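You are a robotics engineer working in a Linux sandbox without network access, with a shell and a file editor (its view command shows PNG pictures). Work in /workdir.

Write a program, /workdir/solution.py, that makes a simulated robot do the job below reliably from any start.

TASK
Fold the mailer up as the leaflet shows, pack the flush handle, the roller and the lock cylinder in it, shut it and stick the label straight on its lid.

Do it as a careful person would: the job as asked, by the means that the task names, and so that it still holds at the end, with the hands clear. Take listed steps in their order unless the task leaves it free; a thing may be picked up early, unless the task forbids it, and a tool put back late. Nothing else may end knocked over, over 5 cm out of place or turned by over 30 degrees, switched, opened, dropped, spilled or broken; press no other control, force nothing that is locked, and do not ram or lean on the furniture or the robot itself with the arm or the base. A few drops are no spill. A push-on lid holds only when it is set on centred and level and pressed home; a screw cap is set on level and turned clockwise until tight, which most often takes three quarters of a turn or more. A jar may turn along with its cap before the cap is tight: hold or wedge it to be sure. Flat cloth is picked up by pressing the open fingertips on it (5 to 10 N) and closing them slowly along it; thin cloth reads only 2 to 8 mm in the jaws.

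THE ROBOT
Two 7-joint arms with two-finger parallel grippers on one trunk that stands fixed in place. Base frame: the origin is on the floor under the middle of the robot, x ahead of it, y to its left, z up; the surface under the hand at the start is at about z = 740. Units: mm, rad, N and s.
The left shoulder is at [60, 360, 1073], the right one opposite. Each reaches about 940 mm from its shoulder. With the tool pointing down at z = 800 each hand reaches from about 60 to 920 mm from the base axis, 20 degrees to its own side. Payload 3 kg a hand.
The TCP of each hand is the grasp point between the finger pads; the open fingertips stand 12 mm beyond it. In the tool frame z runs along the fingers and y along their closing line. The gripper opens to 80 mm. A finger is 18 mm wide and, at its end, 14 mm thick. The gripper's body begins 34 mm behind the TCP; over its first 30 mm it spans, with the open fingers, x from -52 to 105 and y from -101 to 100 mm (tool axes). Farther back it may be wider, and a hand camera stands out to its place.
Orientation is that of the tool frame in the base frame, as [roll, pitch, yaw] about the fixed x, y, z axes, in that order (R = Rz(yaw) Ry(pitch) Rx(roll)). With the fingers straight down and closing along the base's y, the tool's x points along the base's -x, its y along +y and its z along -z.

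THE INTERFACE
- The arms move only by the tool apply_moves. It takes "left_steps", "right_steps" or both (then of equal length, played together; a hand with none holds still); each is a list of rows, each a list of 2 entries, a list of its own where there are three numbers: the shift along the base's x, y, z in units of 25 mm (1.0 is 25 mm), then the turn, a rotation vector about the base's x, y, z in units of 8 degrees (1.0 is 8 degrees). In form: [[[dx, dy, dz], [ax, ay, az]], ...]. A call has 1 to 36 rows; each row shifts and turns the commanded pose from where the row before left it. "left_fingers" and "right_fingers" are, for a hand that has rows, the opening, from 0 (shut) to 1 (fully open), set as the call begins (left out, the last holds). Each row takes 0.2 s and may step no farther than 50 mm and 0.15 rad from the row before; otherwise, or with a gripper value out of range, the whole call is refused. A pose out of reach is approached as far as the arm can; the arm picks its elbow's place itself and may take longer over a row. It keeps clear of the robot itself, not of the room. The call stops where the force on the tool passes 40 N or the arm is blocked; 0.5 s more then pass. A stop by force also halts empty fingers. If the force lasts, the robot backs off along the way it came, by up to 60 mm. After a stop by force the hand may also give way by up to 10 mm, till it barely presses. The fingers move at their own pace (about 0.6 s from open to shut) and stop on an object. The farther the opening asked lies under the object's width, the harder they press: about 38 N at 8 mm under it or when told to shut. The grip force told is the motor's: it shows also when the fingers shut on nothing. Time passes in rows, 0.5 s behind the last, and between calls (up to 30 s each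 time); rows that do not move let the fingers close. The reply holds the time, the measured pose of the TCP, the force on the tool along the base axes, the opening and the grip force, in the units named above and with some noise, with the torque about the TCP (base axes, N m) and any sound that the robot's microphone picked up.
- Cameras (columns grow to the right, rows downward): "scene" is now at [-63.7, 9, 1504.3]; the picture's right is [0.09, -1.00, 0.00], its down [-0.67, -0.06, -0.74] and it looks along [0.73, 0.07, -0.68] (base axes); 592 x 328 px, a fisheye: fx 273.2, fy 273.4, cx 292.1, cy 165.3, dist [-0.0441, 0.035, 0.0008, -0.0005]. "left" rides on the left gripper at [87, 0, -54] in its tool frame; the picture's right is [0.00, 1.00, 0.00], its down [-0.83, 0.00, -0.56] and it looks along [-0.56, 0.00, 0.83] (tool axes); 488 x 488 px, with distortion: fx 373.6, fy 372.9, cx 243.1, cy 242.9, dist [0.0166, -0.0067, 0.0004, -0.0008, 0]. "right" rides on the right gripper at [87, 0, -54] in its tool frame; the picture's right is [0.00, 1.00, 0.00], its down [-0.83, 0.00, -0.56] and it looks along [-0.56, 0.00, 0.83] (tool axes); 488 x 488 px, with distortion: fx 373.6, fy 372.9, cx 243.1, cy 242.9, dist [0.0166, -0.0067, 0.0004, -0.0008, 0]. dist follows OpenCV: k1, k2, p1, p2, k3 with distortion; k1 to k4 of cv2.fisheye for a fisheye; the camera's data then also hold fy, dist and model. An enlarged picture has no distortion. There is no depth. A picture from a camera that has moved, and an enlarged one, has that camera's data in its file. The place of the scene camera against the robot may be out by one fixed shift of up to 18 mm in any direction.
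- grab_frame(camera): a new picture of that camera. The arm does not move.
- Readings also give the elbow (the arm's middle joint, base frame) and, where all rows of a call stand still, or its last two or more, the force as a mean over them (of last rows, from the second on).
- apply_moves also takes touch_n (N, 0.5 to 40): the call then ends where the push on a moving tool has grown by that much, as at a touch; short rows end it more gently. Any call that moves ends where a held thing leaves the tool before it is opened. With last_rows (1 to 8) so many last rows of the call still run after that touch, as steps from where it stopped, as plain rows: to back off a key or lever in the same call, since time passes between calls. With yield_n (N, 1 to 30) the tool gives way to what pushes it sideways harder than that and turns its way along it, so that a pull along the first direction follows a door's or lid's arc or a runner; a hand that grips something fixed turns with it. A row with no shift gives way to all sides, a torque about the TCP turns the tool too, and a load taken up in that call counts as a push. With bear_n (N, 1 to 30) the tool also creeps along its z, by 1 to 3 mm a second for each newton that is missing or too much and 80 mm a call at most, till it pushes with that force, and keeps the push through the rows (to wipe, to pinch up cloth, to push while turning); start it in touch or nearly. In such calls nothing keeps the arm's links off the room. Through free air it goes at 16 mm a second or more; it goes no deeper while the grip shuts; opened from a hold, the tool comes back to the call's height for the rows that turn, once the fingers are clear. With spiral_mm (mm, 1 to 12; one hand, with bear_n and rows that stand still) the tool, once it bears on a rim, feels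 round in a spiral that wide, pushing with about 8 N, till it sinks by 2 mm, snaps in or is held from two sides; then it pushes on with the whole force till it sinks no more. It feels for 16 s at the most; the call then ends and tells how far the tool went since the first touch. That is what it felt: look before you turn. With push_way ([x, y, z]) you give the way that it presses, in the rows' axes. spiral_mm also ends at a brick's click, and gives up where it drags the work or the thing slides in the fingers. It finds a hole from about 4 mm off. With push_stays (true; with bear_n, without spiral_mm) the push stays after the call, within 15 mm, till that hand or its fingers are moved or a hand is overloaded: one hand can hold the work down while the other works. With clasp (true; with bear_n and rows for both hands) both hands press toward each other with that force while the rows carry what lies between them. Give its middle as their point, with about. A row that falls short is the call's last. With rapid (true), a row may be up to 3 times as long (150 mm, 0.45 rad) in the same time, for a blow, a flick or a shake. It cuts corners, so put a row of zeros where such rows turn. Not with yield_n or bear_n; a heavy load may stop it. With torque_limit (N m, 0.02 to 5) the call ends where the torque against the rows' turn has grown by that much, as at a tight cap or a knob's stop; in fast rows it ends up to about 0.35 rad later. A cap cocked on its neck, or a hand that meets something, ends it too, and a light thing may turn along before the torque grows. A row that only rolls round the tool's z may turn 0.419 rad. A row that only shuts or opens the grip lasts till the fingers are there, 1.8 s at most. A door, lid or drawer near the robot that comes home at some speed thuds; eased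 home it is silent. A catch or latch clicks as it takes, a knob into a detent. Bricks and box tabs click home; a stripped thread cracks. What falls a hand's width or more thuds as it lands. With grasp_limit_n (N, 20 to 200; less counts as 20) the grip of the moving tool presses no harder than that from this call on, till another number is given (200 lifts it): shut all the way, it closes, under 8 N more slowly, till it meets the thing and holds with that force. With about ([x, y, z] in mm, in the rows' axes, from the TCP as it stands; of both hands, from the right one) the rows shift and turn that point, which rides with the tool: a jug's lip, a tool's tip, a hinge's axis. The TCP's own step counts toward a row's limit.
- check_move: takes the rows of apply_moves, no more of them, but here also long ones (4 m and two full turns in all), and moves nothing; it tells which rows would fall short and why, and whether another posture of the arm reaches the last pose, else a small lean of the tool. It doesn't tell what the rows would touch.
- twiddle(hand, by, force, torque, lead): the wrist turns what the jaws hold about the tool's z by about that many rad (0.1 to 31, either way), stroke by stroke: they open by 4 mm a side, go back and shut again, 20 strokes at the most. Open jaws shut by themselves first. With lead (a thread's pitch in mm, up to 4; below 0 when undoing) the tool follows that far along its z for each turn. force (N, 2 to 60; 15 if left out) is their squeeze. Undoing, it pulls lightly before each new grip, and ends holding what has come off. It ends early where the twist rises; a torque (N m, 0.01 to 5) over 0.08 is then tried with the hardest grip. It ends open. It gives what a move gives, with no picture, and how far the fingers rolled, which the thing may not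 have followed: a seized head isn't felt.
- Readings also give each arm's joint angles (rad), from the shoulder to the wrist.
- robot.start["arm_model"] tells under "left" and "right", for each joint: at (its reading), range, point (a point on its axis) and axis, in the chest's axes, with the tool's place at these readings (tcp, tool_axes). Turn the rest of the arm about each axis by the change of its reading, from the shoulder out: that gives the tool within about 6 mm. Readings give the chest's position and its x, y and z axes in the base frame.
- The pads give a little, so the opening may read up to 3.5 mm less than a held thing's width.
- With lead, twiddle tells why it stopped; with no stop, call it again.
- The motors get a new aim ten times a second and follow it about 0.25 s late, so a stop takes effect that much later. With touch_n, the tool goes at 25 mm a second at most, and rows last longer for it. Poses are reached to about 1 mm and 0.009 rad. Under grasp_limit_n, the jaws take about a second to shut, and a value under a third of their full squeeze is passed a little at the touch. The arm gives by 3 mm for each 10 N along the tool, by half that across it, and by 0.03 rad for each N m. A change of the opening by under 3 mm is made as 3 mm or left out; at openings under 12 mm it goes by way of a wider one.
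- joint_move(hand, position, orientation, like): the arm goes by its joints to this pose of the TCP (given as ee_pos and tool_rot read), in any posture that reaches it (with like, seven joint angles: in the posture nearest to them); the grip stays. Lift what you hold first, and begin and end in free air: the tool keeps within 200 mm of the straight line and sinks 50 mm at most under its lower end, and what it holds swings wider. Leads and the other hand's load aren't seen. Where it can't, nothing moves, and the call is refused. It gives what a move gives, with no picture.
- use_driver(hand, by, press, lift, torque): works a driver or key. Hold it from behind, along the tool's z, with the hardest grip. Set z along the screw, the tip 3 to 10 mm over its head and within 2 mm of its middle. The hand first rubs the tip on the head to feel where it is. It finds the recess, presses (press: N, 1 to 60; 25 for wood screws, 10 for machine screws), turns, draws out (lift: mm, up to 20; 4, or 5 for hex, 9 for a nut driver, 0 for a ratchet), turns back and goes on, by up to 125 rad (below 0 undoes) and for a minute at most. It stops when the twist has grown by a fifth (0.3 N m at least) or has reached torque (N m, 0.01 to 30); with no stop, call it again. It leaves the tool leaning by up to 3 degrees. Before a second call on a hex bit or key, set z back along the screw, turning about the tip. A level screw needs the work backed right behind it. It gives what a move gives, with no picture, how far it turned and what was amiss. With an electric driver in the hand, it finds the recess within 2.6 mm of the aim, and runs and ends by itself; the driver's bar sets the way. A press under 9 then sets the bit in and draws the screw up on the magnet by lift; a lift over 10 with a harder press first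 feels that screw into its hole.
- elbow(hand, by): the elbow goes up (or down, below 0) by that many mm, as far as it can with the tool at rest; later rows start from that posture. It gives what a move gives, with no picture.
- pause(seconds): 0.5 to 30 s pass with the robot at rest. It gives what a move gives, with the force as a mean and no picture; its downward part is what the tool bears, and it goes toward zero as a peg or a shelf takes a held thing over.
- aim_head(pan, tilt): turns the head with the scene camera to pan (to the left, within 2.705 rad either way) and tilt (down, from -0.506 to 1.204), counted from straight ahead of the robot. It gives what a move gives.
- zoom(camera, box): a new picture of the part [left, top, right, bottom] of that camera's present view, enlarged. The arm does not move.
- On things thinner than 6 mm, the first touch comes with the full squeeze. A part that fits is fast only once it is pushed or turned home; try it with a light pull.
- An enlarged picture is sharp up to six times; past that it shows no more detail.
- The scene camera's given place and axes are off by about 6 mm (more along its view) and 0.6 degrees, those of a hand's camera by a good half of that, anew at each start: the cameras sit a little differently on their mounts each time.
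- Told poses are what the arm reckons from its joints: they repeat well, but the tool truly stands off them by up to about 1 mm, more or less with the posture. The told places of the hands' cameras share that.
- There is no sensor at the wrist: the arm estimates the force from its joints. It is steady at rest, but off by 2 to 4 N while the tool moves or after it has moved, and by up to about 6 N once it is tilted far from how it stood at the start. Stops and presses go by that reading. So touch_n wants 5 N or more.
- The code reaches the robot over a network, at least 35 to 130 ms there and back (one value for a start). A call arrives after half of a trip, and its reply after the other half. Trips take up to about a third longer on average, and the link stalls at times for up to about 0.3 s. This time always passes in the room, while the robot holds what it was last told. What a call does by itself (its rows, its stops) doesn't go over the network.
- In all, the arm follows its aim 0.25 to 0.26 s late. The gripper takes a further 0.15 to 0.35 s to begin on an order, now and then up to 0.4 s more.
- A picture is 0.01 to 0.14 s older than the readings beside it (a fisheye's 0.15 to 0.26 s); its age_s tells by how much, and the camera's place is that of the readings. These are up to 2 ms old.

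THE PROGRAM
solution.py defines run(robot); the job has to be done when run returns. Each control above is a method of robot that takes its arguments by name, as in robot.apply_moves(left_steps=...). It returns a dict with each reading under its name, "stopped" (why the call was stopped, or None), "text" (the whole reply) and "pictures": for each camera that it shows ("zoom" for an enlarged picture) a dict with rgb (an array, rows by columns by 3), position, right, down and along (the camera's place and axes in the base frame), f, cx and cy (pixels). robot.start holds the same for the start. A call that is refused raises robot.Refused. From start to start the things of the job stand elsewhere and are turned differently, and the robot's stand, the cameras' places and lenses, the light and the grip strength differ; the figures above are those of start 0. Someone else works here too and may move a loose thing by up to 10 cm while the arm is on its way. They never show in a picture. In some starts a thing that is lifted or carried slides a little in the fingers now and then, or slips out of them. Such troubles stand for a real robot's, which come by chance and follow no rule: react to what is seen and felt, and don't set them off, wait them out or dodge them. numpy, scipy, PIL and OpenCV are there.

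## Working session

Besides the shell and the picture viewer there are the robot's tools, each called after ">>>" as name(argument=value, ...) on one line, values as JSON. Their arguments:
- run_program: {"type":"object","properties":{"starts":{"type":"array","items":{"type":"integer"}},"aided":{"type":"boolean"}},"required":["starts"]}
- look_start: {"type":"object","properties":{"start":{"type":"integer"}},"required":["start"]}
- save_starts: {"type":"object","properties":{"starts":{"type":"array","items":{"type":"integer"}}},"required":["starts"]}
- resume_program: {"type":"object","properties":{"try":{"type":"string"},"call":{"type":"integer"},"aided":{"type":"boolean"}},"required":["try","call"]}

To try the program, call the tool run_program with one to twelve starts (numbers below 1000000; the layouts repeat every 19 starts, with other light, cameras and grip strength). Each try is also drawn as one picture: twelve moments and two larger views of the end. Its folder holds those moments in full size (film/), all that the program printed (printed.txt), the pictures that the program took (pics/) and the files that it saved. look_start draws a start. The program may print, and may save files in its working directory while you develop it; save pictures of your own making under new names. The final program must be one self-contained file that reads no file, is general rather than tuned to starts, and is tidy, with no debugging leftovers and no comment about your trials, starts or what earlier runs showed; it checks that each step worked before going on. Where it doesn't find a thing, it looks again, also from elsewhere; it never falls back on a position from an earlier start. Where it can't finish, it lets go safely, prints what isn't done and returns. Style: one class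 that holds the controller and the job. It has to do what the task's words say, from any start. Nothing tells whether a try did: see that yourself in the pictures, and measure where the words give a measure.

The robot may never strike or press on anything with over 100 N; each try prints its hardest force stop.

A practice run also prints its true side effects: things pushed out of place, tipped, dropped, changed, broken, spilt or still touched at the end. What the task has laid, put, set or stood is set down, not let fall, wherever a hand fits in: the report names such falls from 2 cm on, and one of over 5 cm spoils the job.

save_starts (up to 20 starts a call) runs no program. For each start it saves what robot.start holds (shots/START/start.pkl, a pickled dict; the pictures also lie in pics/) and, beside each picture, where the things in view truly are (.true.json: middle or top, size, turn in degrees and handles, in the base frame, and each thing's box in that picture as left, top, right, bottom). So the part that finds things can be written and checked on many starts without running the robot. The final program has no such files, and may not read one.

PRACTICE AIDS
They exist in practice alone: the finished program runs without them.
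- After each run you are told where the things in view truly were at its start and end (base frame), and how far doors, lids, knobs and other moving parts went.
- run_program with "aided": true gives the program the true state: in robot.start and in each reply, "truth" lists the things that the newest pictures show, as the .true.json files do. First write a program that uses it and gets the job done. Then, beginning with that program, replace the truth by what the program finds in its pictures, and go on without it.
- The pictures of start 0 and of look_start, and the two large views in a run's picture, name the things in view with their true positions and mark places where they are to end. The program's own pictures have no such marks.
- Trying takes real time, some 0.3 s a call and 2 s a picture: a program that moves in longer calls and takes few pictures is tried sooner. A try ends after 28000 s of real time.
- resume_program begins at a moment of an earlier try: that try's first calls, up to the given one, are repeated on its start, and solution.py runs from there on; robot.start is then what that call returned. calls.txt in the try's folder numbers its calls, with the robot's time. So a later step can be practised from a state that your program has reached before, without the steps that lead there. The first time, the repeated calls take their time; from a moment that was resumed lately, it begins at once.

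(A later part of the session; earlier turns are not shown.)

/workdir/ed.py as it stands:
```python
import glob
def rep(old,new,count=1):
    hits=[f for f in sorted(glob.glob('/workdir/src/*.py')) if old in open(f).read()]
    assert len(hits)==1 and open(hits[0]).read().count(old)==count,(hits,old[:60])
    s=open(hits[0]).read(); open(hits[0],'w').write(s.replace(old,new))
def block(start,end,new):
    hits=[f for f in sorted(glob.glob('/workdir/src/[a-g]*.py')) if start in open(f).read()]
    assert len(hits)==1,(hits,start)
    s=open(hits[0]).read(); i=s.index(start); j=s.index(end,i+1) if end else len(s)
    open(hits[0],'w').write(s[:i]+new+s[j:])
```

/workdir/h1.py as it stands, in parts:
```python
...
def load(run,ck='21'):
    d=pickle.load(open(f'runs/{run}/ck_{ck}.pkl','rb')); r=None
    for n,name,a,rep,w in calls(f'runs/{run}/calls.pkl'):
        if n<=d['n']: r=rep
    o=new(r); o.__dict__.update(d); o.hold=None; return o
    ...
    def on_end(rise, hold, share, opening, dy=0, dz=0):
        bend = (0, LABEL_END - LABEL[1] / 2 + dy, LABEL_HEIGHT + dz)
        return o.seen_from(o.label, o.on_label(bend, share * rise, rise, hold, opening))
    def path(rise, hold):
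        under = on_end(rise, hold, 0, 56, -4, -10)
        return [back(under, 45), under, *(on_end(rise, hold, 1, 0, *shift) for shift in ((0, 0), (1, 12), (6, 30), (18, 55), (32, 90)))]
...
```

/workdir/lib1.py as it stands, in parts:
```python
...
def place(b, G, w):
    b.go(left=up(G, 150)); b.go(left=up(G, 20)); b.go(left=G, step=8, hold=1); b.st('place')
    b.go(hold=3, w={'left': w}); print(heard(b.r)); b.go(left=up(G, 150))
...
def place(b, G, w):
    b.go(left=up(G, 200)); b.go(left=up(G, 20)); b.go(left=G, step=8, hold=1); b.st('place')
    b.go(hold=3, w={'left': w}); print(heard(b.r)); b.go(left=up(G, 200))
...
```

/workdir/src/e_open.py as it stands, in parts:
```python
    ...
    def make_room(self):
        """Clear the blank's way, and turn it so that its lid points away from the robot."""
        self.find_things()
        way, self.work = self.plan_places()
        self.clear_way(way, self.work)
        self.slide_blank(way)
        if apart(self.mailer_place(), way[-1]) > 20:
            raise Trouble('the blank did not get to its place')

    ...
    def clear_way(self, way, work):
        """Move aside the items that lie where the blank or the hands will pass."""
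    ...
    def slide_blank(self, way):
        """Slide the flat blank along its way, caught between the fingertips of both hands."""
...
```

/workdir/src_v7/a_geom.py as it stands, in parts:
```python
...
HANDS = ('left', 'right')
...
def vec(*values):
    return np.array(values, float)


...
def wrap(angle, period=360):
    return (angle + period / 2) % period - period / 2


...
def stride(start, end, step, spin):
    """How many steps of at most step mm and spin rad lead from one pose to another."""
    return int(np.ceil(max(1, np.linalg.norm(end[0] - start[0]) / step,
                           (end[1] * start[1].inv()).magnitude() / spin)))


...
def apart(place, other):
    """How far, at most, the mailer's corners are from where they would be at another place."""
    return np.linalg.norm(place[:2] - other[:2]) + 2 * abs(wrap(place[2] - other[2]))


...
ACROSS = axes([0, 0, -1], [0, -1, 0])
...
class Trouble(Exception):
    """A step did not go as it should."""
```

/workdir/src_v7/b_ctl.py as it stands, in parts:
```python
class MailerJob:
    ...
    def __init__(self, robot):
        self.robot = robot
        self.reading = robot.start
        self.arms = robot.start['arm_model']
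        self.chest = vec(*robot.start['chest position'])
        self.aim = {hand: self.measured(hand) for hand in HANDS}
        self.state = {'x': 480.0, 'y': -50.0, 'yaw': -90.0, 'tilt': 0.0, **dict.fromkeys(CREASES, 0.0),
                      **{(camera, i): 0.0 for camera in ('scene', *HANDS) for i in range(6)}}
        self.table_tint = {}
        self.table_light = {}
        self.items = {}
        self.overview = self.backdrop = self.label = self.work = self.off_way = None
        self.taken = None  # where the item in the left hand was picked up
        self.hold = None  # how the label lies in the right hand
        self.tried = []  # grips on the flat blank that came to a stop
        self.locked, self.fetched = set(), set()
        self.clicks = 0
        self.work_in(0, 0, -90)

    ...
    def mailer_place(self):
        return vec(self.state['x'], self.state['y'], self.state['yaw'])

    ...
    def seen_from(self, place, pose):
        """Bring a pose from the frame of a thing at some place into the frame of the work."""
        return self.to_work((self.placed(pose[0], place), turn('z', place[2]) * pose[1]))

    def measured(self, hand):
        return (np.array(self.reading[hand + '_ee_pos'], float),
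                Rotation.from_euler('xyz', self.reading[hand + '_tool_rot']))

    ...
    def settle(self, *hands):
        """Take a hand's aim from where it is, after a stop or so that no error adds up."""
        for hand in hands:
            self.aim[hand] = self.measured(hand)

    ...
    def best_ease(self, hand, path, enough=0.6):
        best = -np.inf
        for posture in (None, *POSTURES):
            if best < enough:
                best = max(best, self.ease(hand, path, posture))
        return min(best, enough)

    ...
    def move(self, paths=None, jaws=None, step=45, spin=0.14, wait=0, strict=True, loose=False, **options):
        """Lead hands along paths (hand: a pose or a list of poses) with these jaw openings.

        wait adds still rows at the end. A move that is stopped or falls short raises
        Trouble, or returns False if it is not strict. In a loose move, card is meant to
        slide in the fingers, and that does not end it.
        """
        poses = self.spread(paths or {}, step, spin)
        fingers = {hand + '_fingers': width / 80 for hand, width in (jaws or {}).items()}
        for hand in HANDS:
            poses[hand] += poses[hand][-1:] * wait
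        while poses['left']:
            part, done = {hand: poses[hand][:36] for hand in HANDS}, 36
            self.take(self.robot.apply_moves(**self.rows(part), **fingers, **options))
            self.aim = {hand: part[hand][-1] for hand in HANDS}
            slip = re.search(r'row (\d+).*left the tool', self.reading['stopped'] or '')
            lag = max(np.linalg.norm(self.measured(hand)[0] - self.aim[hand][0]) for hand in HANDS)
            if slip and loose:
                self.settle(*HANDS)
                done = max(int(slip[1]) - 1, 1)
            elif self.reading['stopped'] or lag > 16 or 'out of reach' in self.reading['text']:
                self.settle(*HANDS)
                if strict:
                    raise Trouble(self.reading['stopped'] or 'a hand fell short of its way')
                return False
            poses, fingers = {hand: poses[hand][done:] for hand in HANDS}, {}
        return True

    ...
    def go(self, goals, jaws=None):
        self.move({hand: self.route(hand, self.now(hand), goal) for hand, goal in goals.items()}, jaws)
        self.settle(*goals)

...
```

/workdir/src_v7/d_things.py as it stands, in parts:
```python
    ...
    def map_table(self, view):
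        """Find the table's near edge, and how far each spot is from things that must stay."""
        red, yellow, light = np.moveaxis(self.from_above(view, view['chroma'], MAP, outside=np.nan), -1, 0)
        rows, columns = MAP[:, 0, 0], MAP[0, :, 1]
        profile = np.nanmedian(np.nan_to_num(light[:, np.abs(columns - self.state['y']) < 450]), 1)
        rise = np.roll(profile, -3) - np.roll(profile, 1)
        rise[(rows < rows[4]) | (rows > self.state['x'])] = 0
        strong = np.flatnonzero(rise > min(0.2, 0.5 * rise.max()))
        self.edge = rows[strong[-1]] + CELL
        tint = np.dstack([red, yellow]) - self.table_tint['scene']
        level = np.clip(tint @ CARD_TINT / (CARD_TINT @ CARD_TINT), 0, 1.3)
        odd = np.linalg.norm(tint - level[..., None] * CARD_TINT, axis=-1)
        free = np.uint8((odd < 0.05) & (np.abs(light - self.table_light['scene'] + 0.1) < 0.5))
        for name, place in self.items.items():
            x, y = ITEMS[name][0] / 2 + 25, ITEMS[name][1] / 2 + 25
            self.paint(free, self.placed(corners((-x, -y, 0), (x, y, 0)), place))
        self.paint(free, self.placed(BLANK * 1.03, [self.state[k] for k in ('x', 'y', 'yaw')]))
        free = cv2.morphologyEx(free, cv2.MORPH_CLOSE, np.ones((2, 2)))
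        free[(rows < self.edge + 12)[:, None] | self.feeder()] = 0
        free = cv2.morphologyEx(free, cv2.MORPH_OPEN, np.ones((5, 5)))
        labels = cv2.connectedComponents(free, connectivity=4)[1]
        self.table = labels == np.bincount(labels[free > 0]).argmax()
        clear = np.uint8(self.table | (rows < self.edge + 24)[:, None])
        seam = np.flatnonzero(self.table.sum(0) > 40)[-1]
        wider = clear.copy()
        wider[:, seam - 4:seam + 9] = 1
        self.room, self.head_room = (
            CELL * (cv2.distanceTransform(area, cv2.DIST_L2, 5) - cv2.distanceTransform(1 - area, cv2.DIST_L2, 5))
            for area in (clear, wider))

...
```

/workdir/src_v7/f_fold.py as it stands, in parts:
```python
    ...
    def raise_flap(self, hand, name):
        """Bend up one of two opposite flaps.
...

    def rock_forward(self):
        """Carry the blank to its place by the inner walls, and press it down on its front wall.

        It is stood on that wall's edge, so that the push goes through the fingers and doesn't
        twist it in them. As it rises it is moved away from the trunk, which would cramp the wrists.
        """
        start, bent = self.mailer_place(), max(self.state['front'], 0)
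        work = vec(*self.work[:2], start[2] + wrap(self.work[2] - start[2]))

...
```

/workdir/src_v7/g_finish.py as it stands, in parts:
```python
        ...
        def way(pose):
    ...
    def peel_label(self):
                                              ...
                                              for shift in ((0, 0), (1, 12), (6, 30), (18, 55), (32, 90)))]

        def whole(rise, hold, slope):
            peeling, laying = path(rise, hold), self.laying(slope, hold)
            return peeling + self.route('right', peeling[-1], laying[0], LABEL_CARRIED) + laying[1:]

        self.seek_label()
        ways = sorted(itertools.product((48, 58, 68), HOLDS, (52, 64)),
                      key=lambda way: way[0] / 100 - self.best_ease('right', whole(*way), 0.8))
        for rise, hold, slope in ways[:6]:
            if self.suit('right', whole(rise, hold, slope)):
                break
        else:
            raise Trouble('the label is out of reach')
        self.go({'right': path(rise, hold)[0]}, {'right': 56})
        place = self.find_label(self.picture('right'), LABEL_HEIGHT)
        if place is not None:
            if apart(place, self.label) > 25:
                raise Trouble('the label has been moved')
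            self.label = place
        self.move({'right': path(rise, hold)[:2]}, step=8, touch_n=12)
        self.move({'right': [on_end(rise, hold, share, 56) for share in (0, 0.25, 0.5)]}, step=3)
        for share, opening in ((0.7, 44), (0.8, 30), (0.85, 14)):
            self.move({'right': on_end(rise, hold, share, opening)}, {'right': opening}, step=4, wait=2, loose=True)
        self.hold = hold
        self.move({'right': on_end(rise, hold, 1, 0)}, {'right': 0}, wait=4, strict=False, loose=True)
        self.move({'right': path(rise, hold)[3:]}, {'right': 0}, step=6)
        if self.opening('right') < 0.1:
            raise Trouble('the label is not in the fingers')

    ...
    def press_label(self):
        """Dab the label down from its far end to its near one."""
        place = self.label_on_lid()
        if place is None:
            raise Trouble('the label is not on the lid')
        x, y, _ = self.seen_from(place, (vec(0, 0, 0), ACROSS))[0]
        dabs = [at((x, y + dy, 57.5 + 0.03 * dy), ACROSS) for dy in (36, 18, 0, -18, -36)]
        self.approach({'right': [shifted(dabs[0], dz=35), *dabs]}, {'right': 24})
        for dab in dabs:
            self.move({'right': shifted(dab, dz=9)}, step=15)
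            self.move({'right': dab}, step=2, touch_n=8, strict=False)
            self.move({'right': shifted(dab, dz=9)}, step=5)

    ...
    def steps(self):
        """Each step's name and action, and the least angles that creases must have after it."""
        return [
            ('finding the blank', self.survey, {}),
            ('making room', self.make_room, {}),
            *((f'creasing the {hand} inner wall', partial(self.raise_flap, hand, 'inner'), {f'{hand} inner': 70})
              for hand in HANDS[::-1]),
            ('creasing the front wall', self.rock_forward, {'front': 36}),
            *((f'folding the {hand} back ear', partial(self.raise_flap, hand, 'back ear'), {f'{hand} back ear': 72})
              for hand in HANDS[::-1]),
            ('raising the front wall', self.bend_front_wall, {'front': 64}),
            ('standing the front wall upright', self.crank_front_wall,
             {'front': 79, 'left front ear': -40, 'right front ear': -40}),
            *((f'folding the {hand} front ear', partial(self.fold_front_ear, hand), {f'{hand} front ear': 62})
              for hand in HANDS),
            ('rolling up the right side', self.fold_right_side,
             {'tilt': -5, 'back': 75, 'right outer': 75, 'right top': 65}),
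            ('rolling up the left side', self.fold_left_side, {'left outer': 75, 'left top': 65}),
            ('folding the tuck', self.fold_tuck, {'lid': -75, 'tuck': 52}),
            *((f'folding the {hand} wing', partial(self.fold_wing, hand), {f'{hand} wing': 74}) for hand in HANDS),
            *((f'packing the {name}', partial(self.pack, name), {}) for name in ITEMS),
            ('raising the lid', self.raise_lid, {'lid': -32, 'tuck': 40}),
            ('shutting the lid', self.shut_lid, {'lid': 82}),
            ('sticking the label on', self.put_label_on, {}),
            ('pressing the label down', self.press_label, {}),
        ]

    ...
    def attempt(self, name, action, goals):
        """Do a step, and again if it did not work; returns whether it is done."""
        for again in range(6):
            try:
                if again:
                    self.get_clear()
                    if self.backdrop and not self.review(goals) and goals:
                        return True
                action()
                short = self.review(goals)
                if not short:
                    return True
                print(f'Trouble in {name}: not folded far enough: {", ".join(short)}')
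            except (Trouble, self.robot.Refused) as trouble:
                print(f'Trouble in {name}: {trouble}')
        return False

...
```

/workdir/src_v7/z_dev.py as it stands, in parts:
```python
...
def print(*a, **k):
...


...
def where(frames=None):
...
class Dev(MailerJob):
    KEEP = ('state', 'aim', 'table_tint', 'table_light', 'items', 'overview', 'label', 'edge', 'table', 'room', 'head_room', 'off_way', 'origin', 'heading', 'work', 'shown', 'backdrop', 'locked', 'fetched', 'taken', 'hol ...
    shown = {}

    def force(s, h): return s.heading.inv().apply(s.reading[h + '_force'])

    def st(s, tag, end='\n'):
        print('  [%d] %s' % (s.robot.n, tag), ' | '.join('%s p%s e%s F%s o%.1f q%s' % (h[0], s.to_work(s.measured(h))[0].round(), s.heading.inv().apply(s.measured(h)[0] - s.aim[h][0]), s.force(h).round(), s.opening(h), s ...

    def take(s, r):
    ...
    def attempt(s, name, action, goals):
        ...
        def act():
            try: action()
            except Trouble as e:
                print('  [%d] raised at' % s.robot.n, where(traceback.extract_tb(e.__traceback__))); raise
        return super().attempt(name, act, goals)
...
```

```bash
cd /workdir && python3 - <<'EOF'
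from ed import *
rep("""            lag = max(np.linalg.norm(self.measured(hand)[0] - self.aim[hand][0]) for hand in HANDS)
            if slip and loose:
                self.settle(*HANDS)
                done = max(int(slip[1]) - 1, 1)
            elif self.reading['stopped'] or lag > 16 or 'out of reach' in self.reading['text']:
                self.settle(*HANDS)
                if strict:
                    raise Trouble(self.reading['stopped'] or 'a hand fell short of its way')
                return False
""","""            short = [hand for hand in HANDS if f'{hand} hand out of reach' in self.reading['text']]
            lags = any(stride(self.measured(hand), self.aim[hand], *((7, 0.05) if hand in short else (16, 1))) > 1
                       for hand in HANDS)
            if slip and loose:
                self.settle(*HANDS)
                done = max(int(slip[1]) - 1, 1)
            elif self.reading['stopped'] or lags:
                self.settle(*HANDS)
                if strict:
                    raise Trouble(self.reading['stopped'] or 'a hand fell short of its way')
                return False
            self.settle(*short)
""")
rep("under = on_end(rise, hold, 0, 56, -4, -10)","under = on_end(rise, hold, 0, 80, -4, -10)")
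rep("""                      key=lambda way: way[0] / 100 - self.best_ease('right', whole(*way), 0.8))""",
"""                      key=lambda way: way[0] / 100 + self.tried.count(way[:2]) / 4 - self.best_ease('right', whole(*way), 0.8))""")
rep("""        self.go({'right': path(rise, hold)[0]}, {'right': 56})
""","""        self.go({'right': path(rise, hold)[0]}, {'right': 80})
""")
rep("""        self.move({'right': path(rise, hold)[:2]}, step=8, touch_n=12)
        self.move({'right': [on_end(rise, hold, share, 56) for share in (0, 0.25, 0.5)]}, step=3)
        for share, opening in ((0.7, 44), (0.8, 30), (0.85, 14)):
""","""        self.tried.append((rise, hold))
        self.move({'right': path(rise, hold)[:2]}, step=8, touch_n=12)
        self.move({'right': [on_end(rise, hold, share, 80) for share in (0, 0.25, 0.45)]}, step=3)
        for share, opening in ((0.5, 68), (0.55, 56), (0.7, 44), (0.8, 30), (0.85, 14)):
""")
rep("self.tried = []  # grips on the flat blank that came to a stop","self.tried = []  # grips on the flat blank or the label that were tried in vain")
rep("for again in range(6):","for again in range(8):")
EOF
grep -h "out of reach" runs/10[39]*/log.txt runs/098*/log.txt | cut -c1-170 | head -20; python3 h1.py 0 | head -4;  sed -i 's/on_end(rise, hold, 0, 56, -4, -10)/on_end(rise, hold, 0, 80, -4, -10)/' h1.py; python3 h1.py 0 | head -12
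```

```text
  [56] ! left hand out of reach, approached as far as the arm can: row 6 (row 6: joint 7 at its end (1 is at the shoulder); short by 6.0 mm and 0.035 rad) park:565 < slid
  [89] ! right hand out of reach, approached as far as the arm can: row 3 (row 3: joint 7 at its end (1 is at the shoulder); short by 8.0 mm and 0.052 rad) park:576 < sli
  [138] ! left hand out of reach, approached as far as the arm can: row 9 (row 9: joint 7 at its end (1 is at the shoulder); short by 5.0 mm and 0.017 rad) rock_forward:1
  [102] ! right hand out of reach, approached as far as the arm can: row 5 (row 5: joint 7 at its end (1 is at the shoulder); short by 12.0 mm and 0.087 rad) park:576 < s
093_start38 0 m [420. -35. -93.] l [ 361. -404.  264.] 4s
     0.58(0.58) r68 (45, -1) p5 l64 | 0.48(0.54) r68 (45, -1) p4 l52 | 0.41(0.41) r68 (45, -1) p0 l64 | 0.21(0.21) r58 (45, -1) p5 l64 n>.5: 1
098_start401 2 m [ 474.  -25. -100.] l [ 640. -453.  271.] 7s
     1.00(1.00) r48 (0, 1) p1 l64 | 1.00(1.00) r48 (0, 1) p2 l64 | 0.91(0.91) r48 (20, 1) p1 l64 | 1.00(1.00) r58 (0, 1) p1 l64 n>.5: 21
093_start38 0 m [420. -35. -93.] l [ 361. -404.  264.] 2s
     0.58(0.58) r68 (45, -1) p5 l64 | 0.49(0.54) r68 (45, -1) p4 l52 | 0.41(0.41) r68 (45, -1) p0 l64 | 0.21(0.21) r58 (45, -1) p5 l64 n>.5: 1
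098_start401 2 m [ 474.  -25. -100.] l [ 640. -453.  271.] 5s
     1.00(1.00) r48 (0, 1) p1 l64 | 1.00(1.00) r48 (0, 1) p2 l64 | 0.92(0.92) r48 (20, 1) p1 l64 | 0.72(1.00) r48 (45, -1) p4 l52 n>.5: 22
093_start42 4 m [466. -24. -96.] l [ 499. -427.  300.] 8s
     0.83(1.00) r48 (45, -1) p4 l52 | 0.71(1.00) r48 (45, -1) p0 l64 | 0.91(1.00) r58 (20, 1) p3 l64 | 0.85(1.00) r58 (45, -1) p4 l52 n>.5: 23
093_start25 6 m [404. -36. -94.] l [ 478. -469.  242.] 6s
     0.89(0.95) r48 (45, -1) p5 l52 | 0.91(1.00) r58 (45, -1) p5 l52 | 0.82(0.98) r68 (45, -1) p5 l52 | 0.66(0.66) r58 (20, 1) p1 l64 n>.5: 14
098_start1547 8 m [447. -34. -96.] l [ 606. -496.  279.] 6s
     1.00(1.00) r48 (0, 1) p1 l64 | 0.87(1.00) r48 (45, -1) p4 l52 | 0.79(0.89) r48 (20, 1) p3 l64 | 0.72(1.00) r48 (45, -1) p0 l64 n>.5: 28
103_start2499 10 m [464. -28. -97.] l [ 656. -439.  264.] 6s
     1.00(1.00) r48 (0, 1) p1 l64 | 1.00(1.00) r48 (0, 1) p2 l64 | 0.90(0.90) r48 (20, 1) p1 l64 | 0.79(1.00) r48 (45, -1) p4 l52 n>.5: 22
```

```bash
cd /workdir && python3 - <<'EOF'
from ed import *
rep("""        self.state = {'x': 480.0, 'y': -50.0, 'yaw': -90.0,""","""        # the mailer's place (straight ahead until it is found), its creases, the errors of the cameras' mounts
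        self.state = {'x': 480.0, 'y': 0.0, 'yaw': -90.0,""")
rep("""        self.overview = self.backdrop = self.label = self.work = self.off_way = None
""","""        self.overview = self.backdrop = self.label = None
        self.edge = self.room = self.head_room = self.off_way = None  # the table's near edge, and maps of it
        self.stage = self.work = None  # where the first fold is made, and where the rest
""")
rep("""        self.table = labels == np.bincount(labels[free > 0]).argmax()
        clear = np.uint8(self.table | (rows < self.edge + 24)[:, None])
        seam = np.flatnonzero(self.table.sum(0) > 40)[-1]""","""        table = labels == np.bincount(labels[free > 0]).argmax()
        clear = np.uint8(table | (rows < self.edge + 24)[:, None])
        seam = np.flatnonzero(table.sum(0) > 40)[-1]""")
rep("""        self.clear_way(way, self.work)
        self.slide_blank(way)
        if apart(self.mailer_place(), way[-1]) > 20:
""","""        self.stage = way[-1]
        self.clear_way(way, self.work)
        self.slide_blank(way)
        if apart(self.mailer_place(), self.stage) > 20:
""")
rep('''    def rock_forward(self):''','''    def crease_inner_wall(self, hand):
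        """Crease an inner wall; if the blank has been moved while it is still flat, make room anew."""
        if apart(self.mailer_place(), self.stage) > 45 and max(self.state[f'{side} inner'] for side in HANDS) < 10:
            self.make_room()
        self.raise_flap(hand, 'inner')

    def rock_forward(self):''')
rep("partial(self.raise_flap, hand, 'inner')","partial(self.crease_inner_wall, hand)")
rep("""        x, y, _ = self.seen_from(place, (vec(0, 0, 0), ACROSS))[0]
""","""        x, y, _ = self.seen_from(place, (vec(0, 0, 0), ACROSS))[0]
        if abs(wrap(place[2] - self.state['yaw'])) > 6 or abs(y) > 14:
            print('Not done well: the label is not straight on the lid')
""")
rep("""            except (Trouble, self.robot.Refused) as trouble:""","""            except (Trouble, self.robot.Refused, ValueError, IndexError, cv2.error) as trouble:""")
rep("'label', 'edge', 'table', 'room',","'label', 'edge', 'stage', 'room',")
rep("""            except Trouble as e:
                print('  [%d] raised at' % s.robot.n, where(traceback.extract_tb(e.__traceback__))); raise""","""            except Exception as e:
                print('  [%d] raised at' % s.robot.n, where(traceback.extract_tb(e.__traceback__)), '' if isinstance(e, Trouble) else traceback.format_exc()); raise""")
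EOF
grep -n "self\.table\b" src/*.py; python3 - <<'EOF'
import json
for k in (1,6,8,11,13,15):
    T={t['name']:t for t in json.load(open(f'/workdir/shots/{k}/pics/000_scene.true.json'))['things']}
    print(k,T['mailer']['centre'],T['mailer']['yaw'])
EOF
python3 -m pyflakes --version 2>&1 | head -1; python3 -c "import pycodestyle" 
```

```text
1 [396.0, -66.0, 741.0] -52.0
6 [402.0, -124.0, 741.0] -78.0
8 [393.0, -132.0, 741.0] -101.0
11 [307.0, -61.0, 741.0] -88.0
13 [434.0, 32.0, 741.0] -126.0
15 [536.0, -101.0, 741.0] -111.0
python3.13: No module named pyflakesTraceback (most recent call last):
  File "<string>", line 1, in <module>
    import pycodestyle
ModuleNotFoundError: No module named 'pycodestyle'
```

```bash
cd /workdir && python3 build.py && wc -l solution.py src/*.py && cat exp.py && cat ms.sh && cat build.py
```

```text
  2226 solution.py
   307 src/a_geom.py
   284 src/b_ctl.py
   276 src/c_see.py
   158 src/d_things.py
   374 src/e_open.py
   300 src/f_fold.py
   346 src/g_finish.py
   177 src/z_dev.py
  4448 total
export OMP_NUM_THREADS=1 OPENBLAS_NUM_THREADS=1
echo $@ | tr ' ' '\n' | xargs -P2 -I{} sh -c 'python3 mock.py {} 2>&1 | tail -1 | sed "s/^/{}: /"'
for k in $@; do echo "== $k $(grep edge /tmp/mock/$k/log.txt | head -1) $(grep '  hold' /tmp/mock/$k/log.txt) $(tail -1 /tmp/mock/$k/log.txt)"; grep cages /tmp/mock/$k/log.txt | head -4 | cut -c1-80;  grep " suit " /tmp/mock/$k/log.txt | sed 's/:[0-9]*//g; s/travel < //; s/approach < //; s/pinch < //' | awk '$4<0.45' | cut -c1-110; done
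import sys,glob,base64,zlib,pickle
# build.py [run ckname] | build.py final
core=''.join(open(f).read() for f in sorted(glob.glob('/workdir/src/[a-g]_*.py')))
if sys.argv[1:]==['final']: s=core
else:
    ck=''
    if len(sys.argv)>2:
        f=glob.glob('/workdir/runs/%s/ck_%s.pkl'%(sys.argv[1],sys.argv[2]))[0]
        ck=base64.b64encode(zlib.compress(open(f,'rb').read())).decode(); print(f,'call',pickle.load(open(f,'rb'))['n'])
    s=core+open('/workdir/src/z_dev.py').read()+'\nVERBOSE = False\n'+open('/workdir/exp.py').read()+'\nCHECKPOINT = %r\n'%ck
compile(s,'solution.py','exec'); open('/workdir/solution.py','w').write(s)
```

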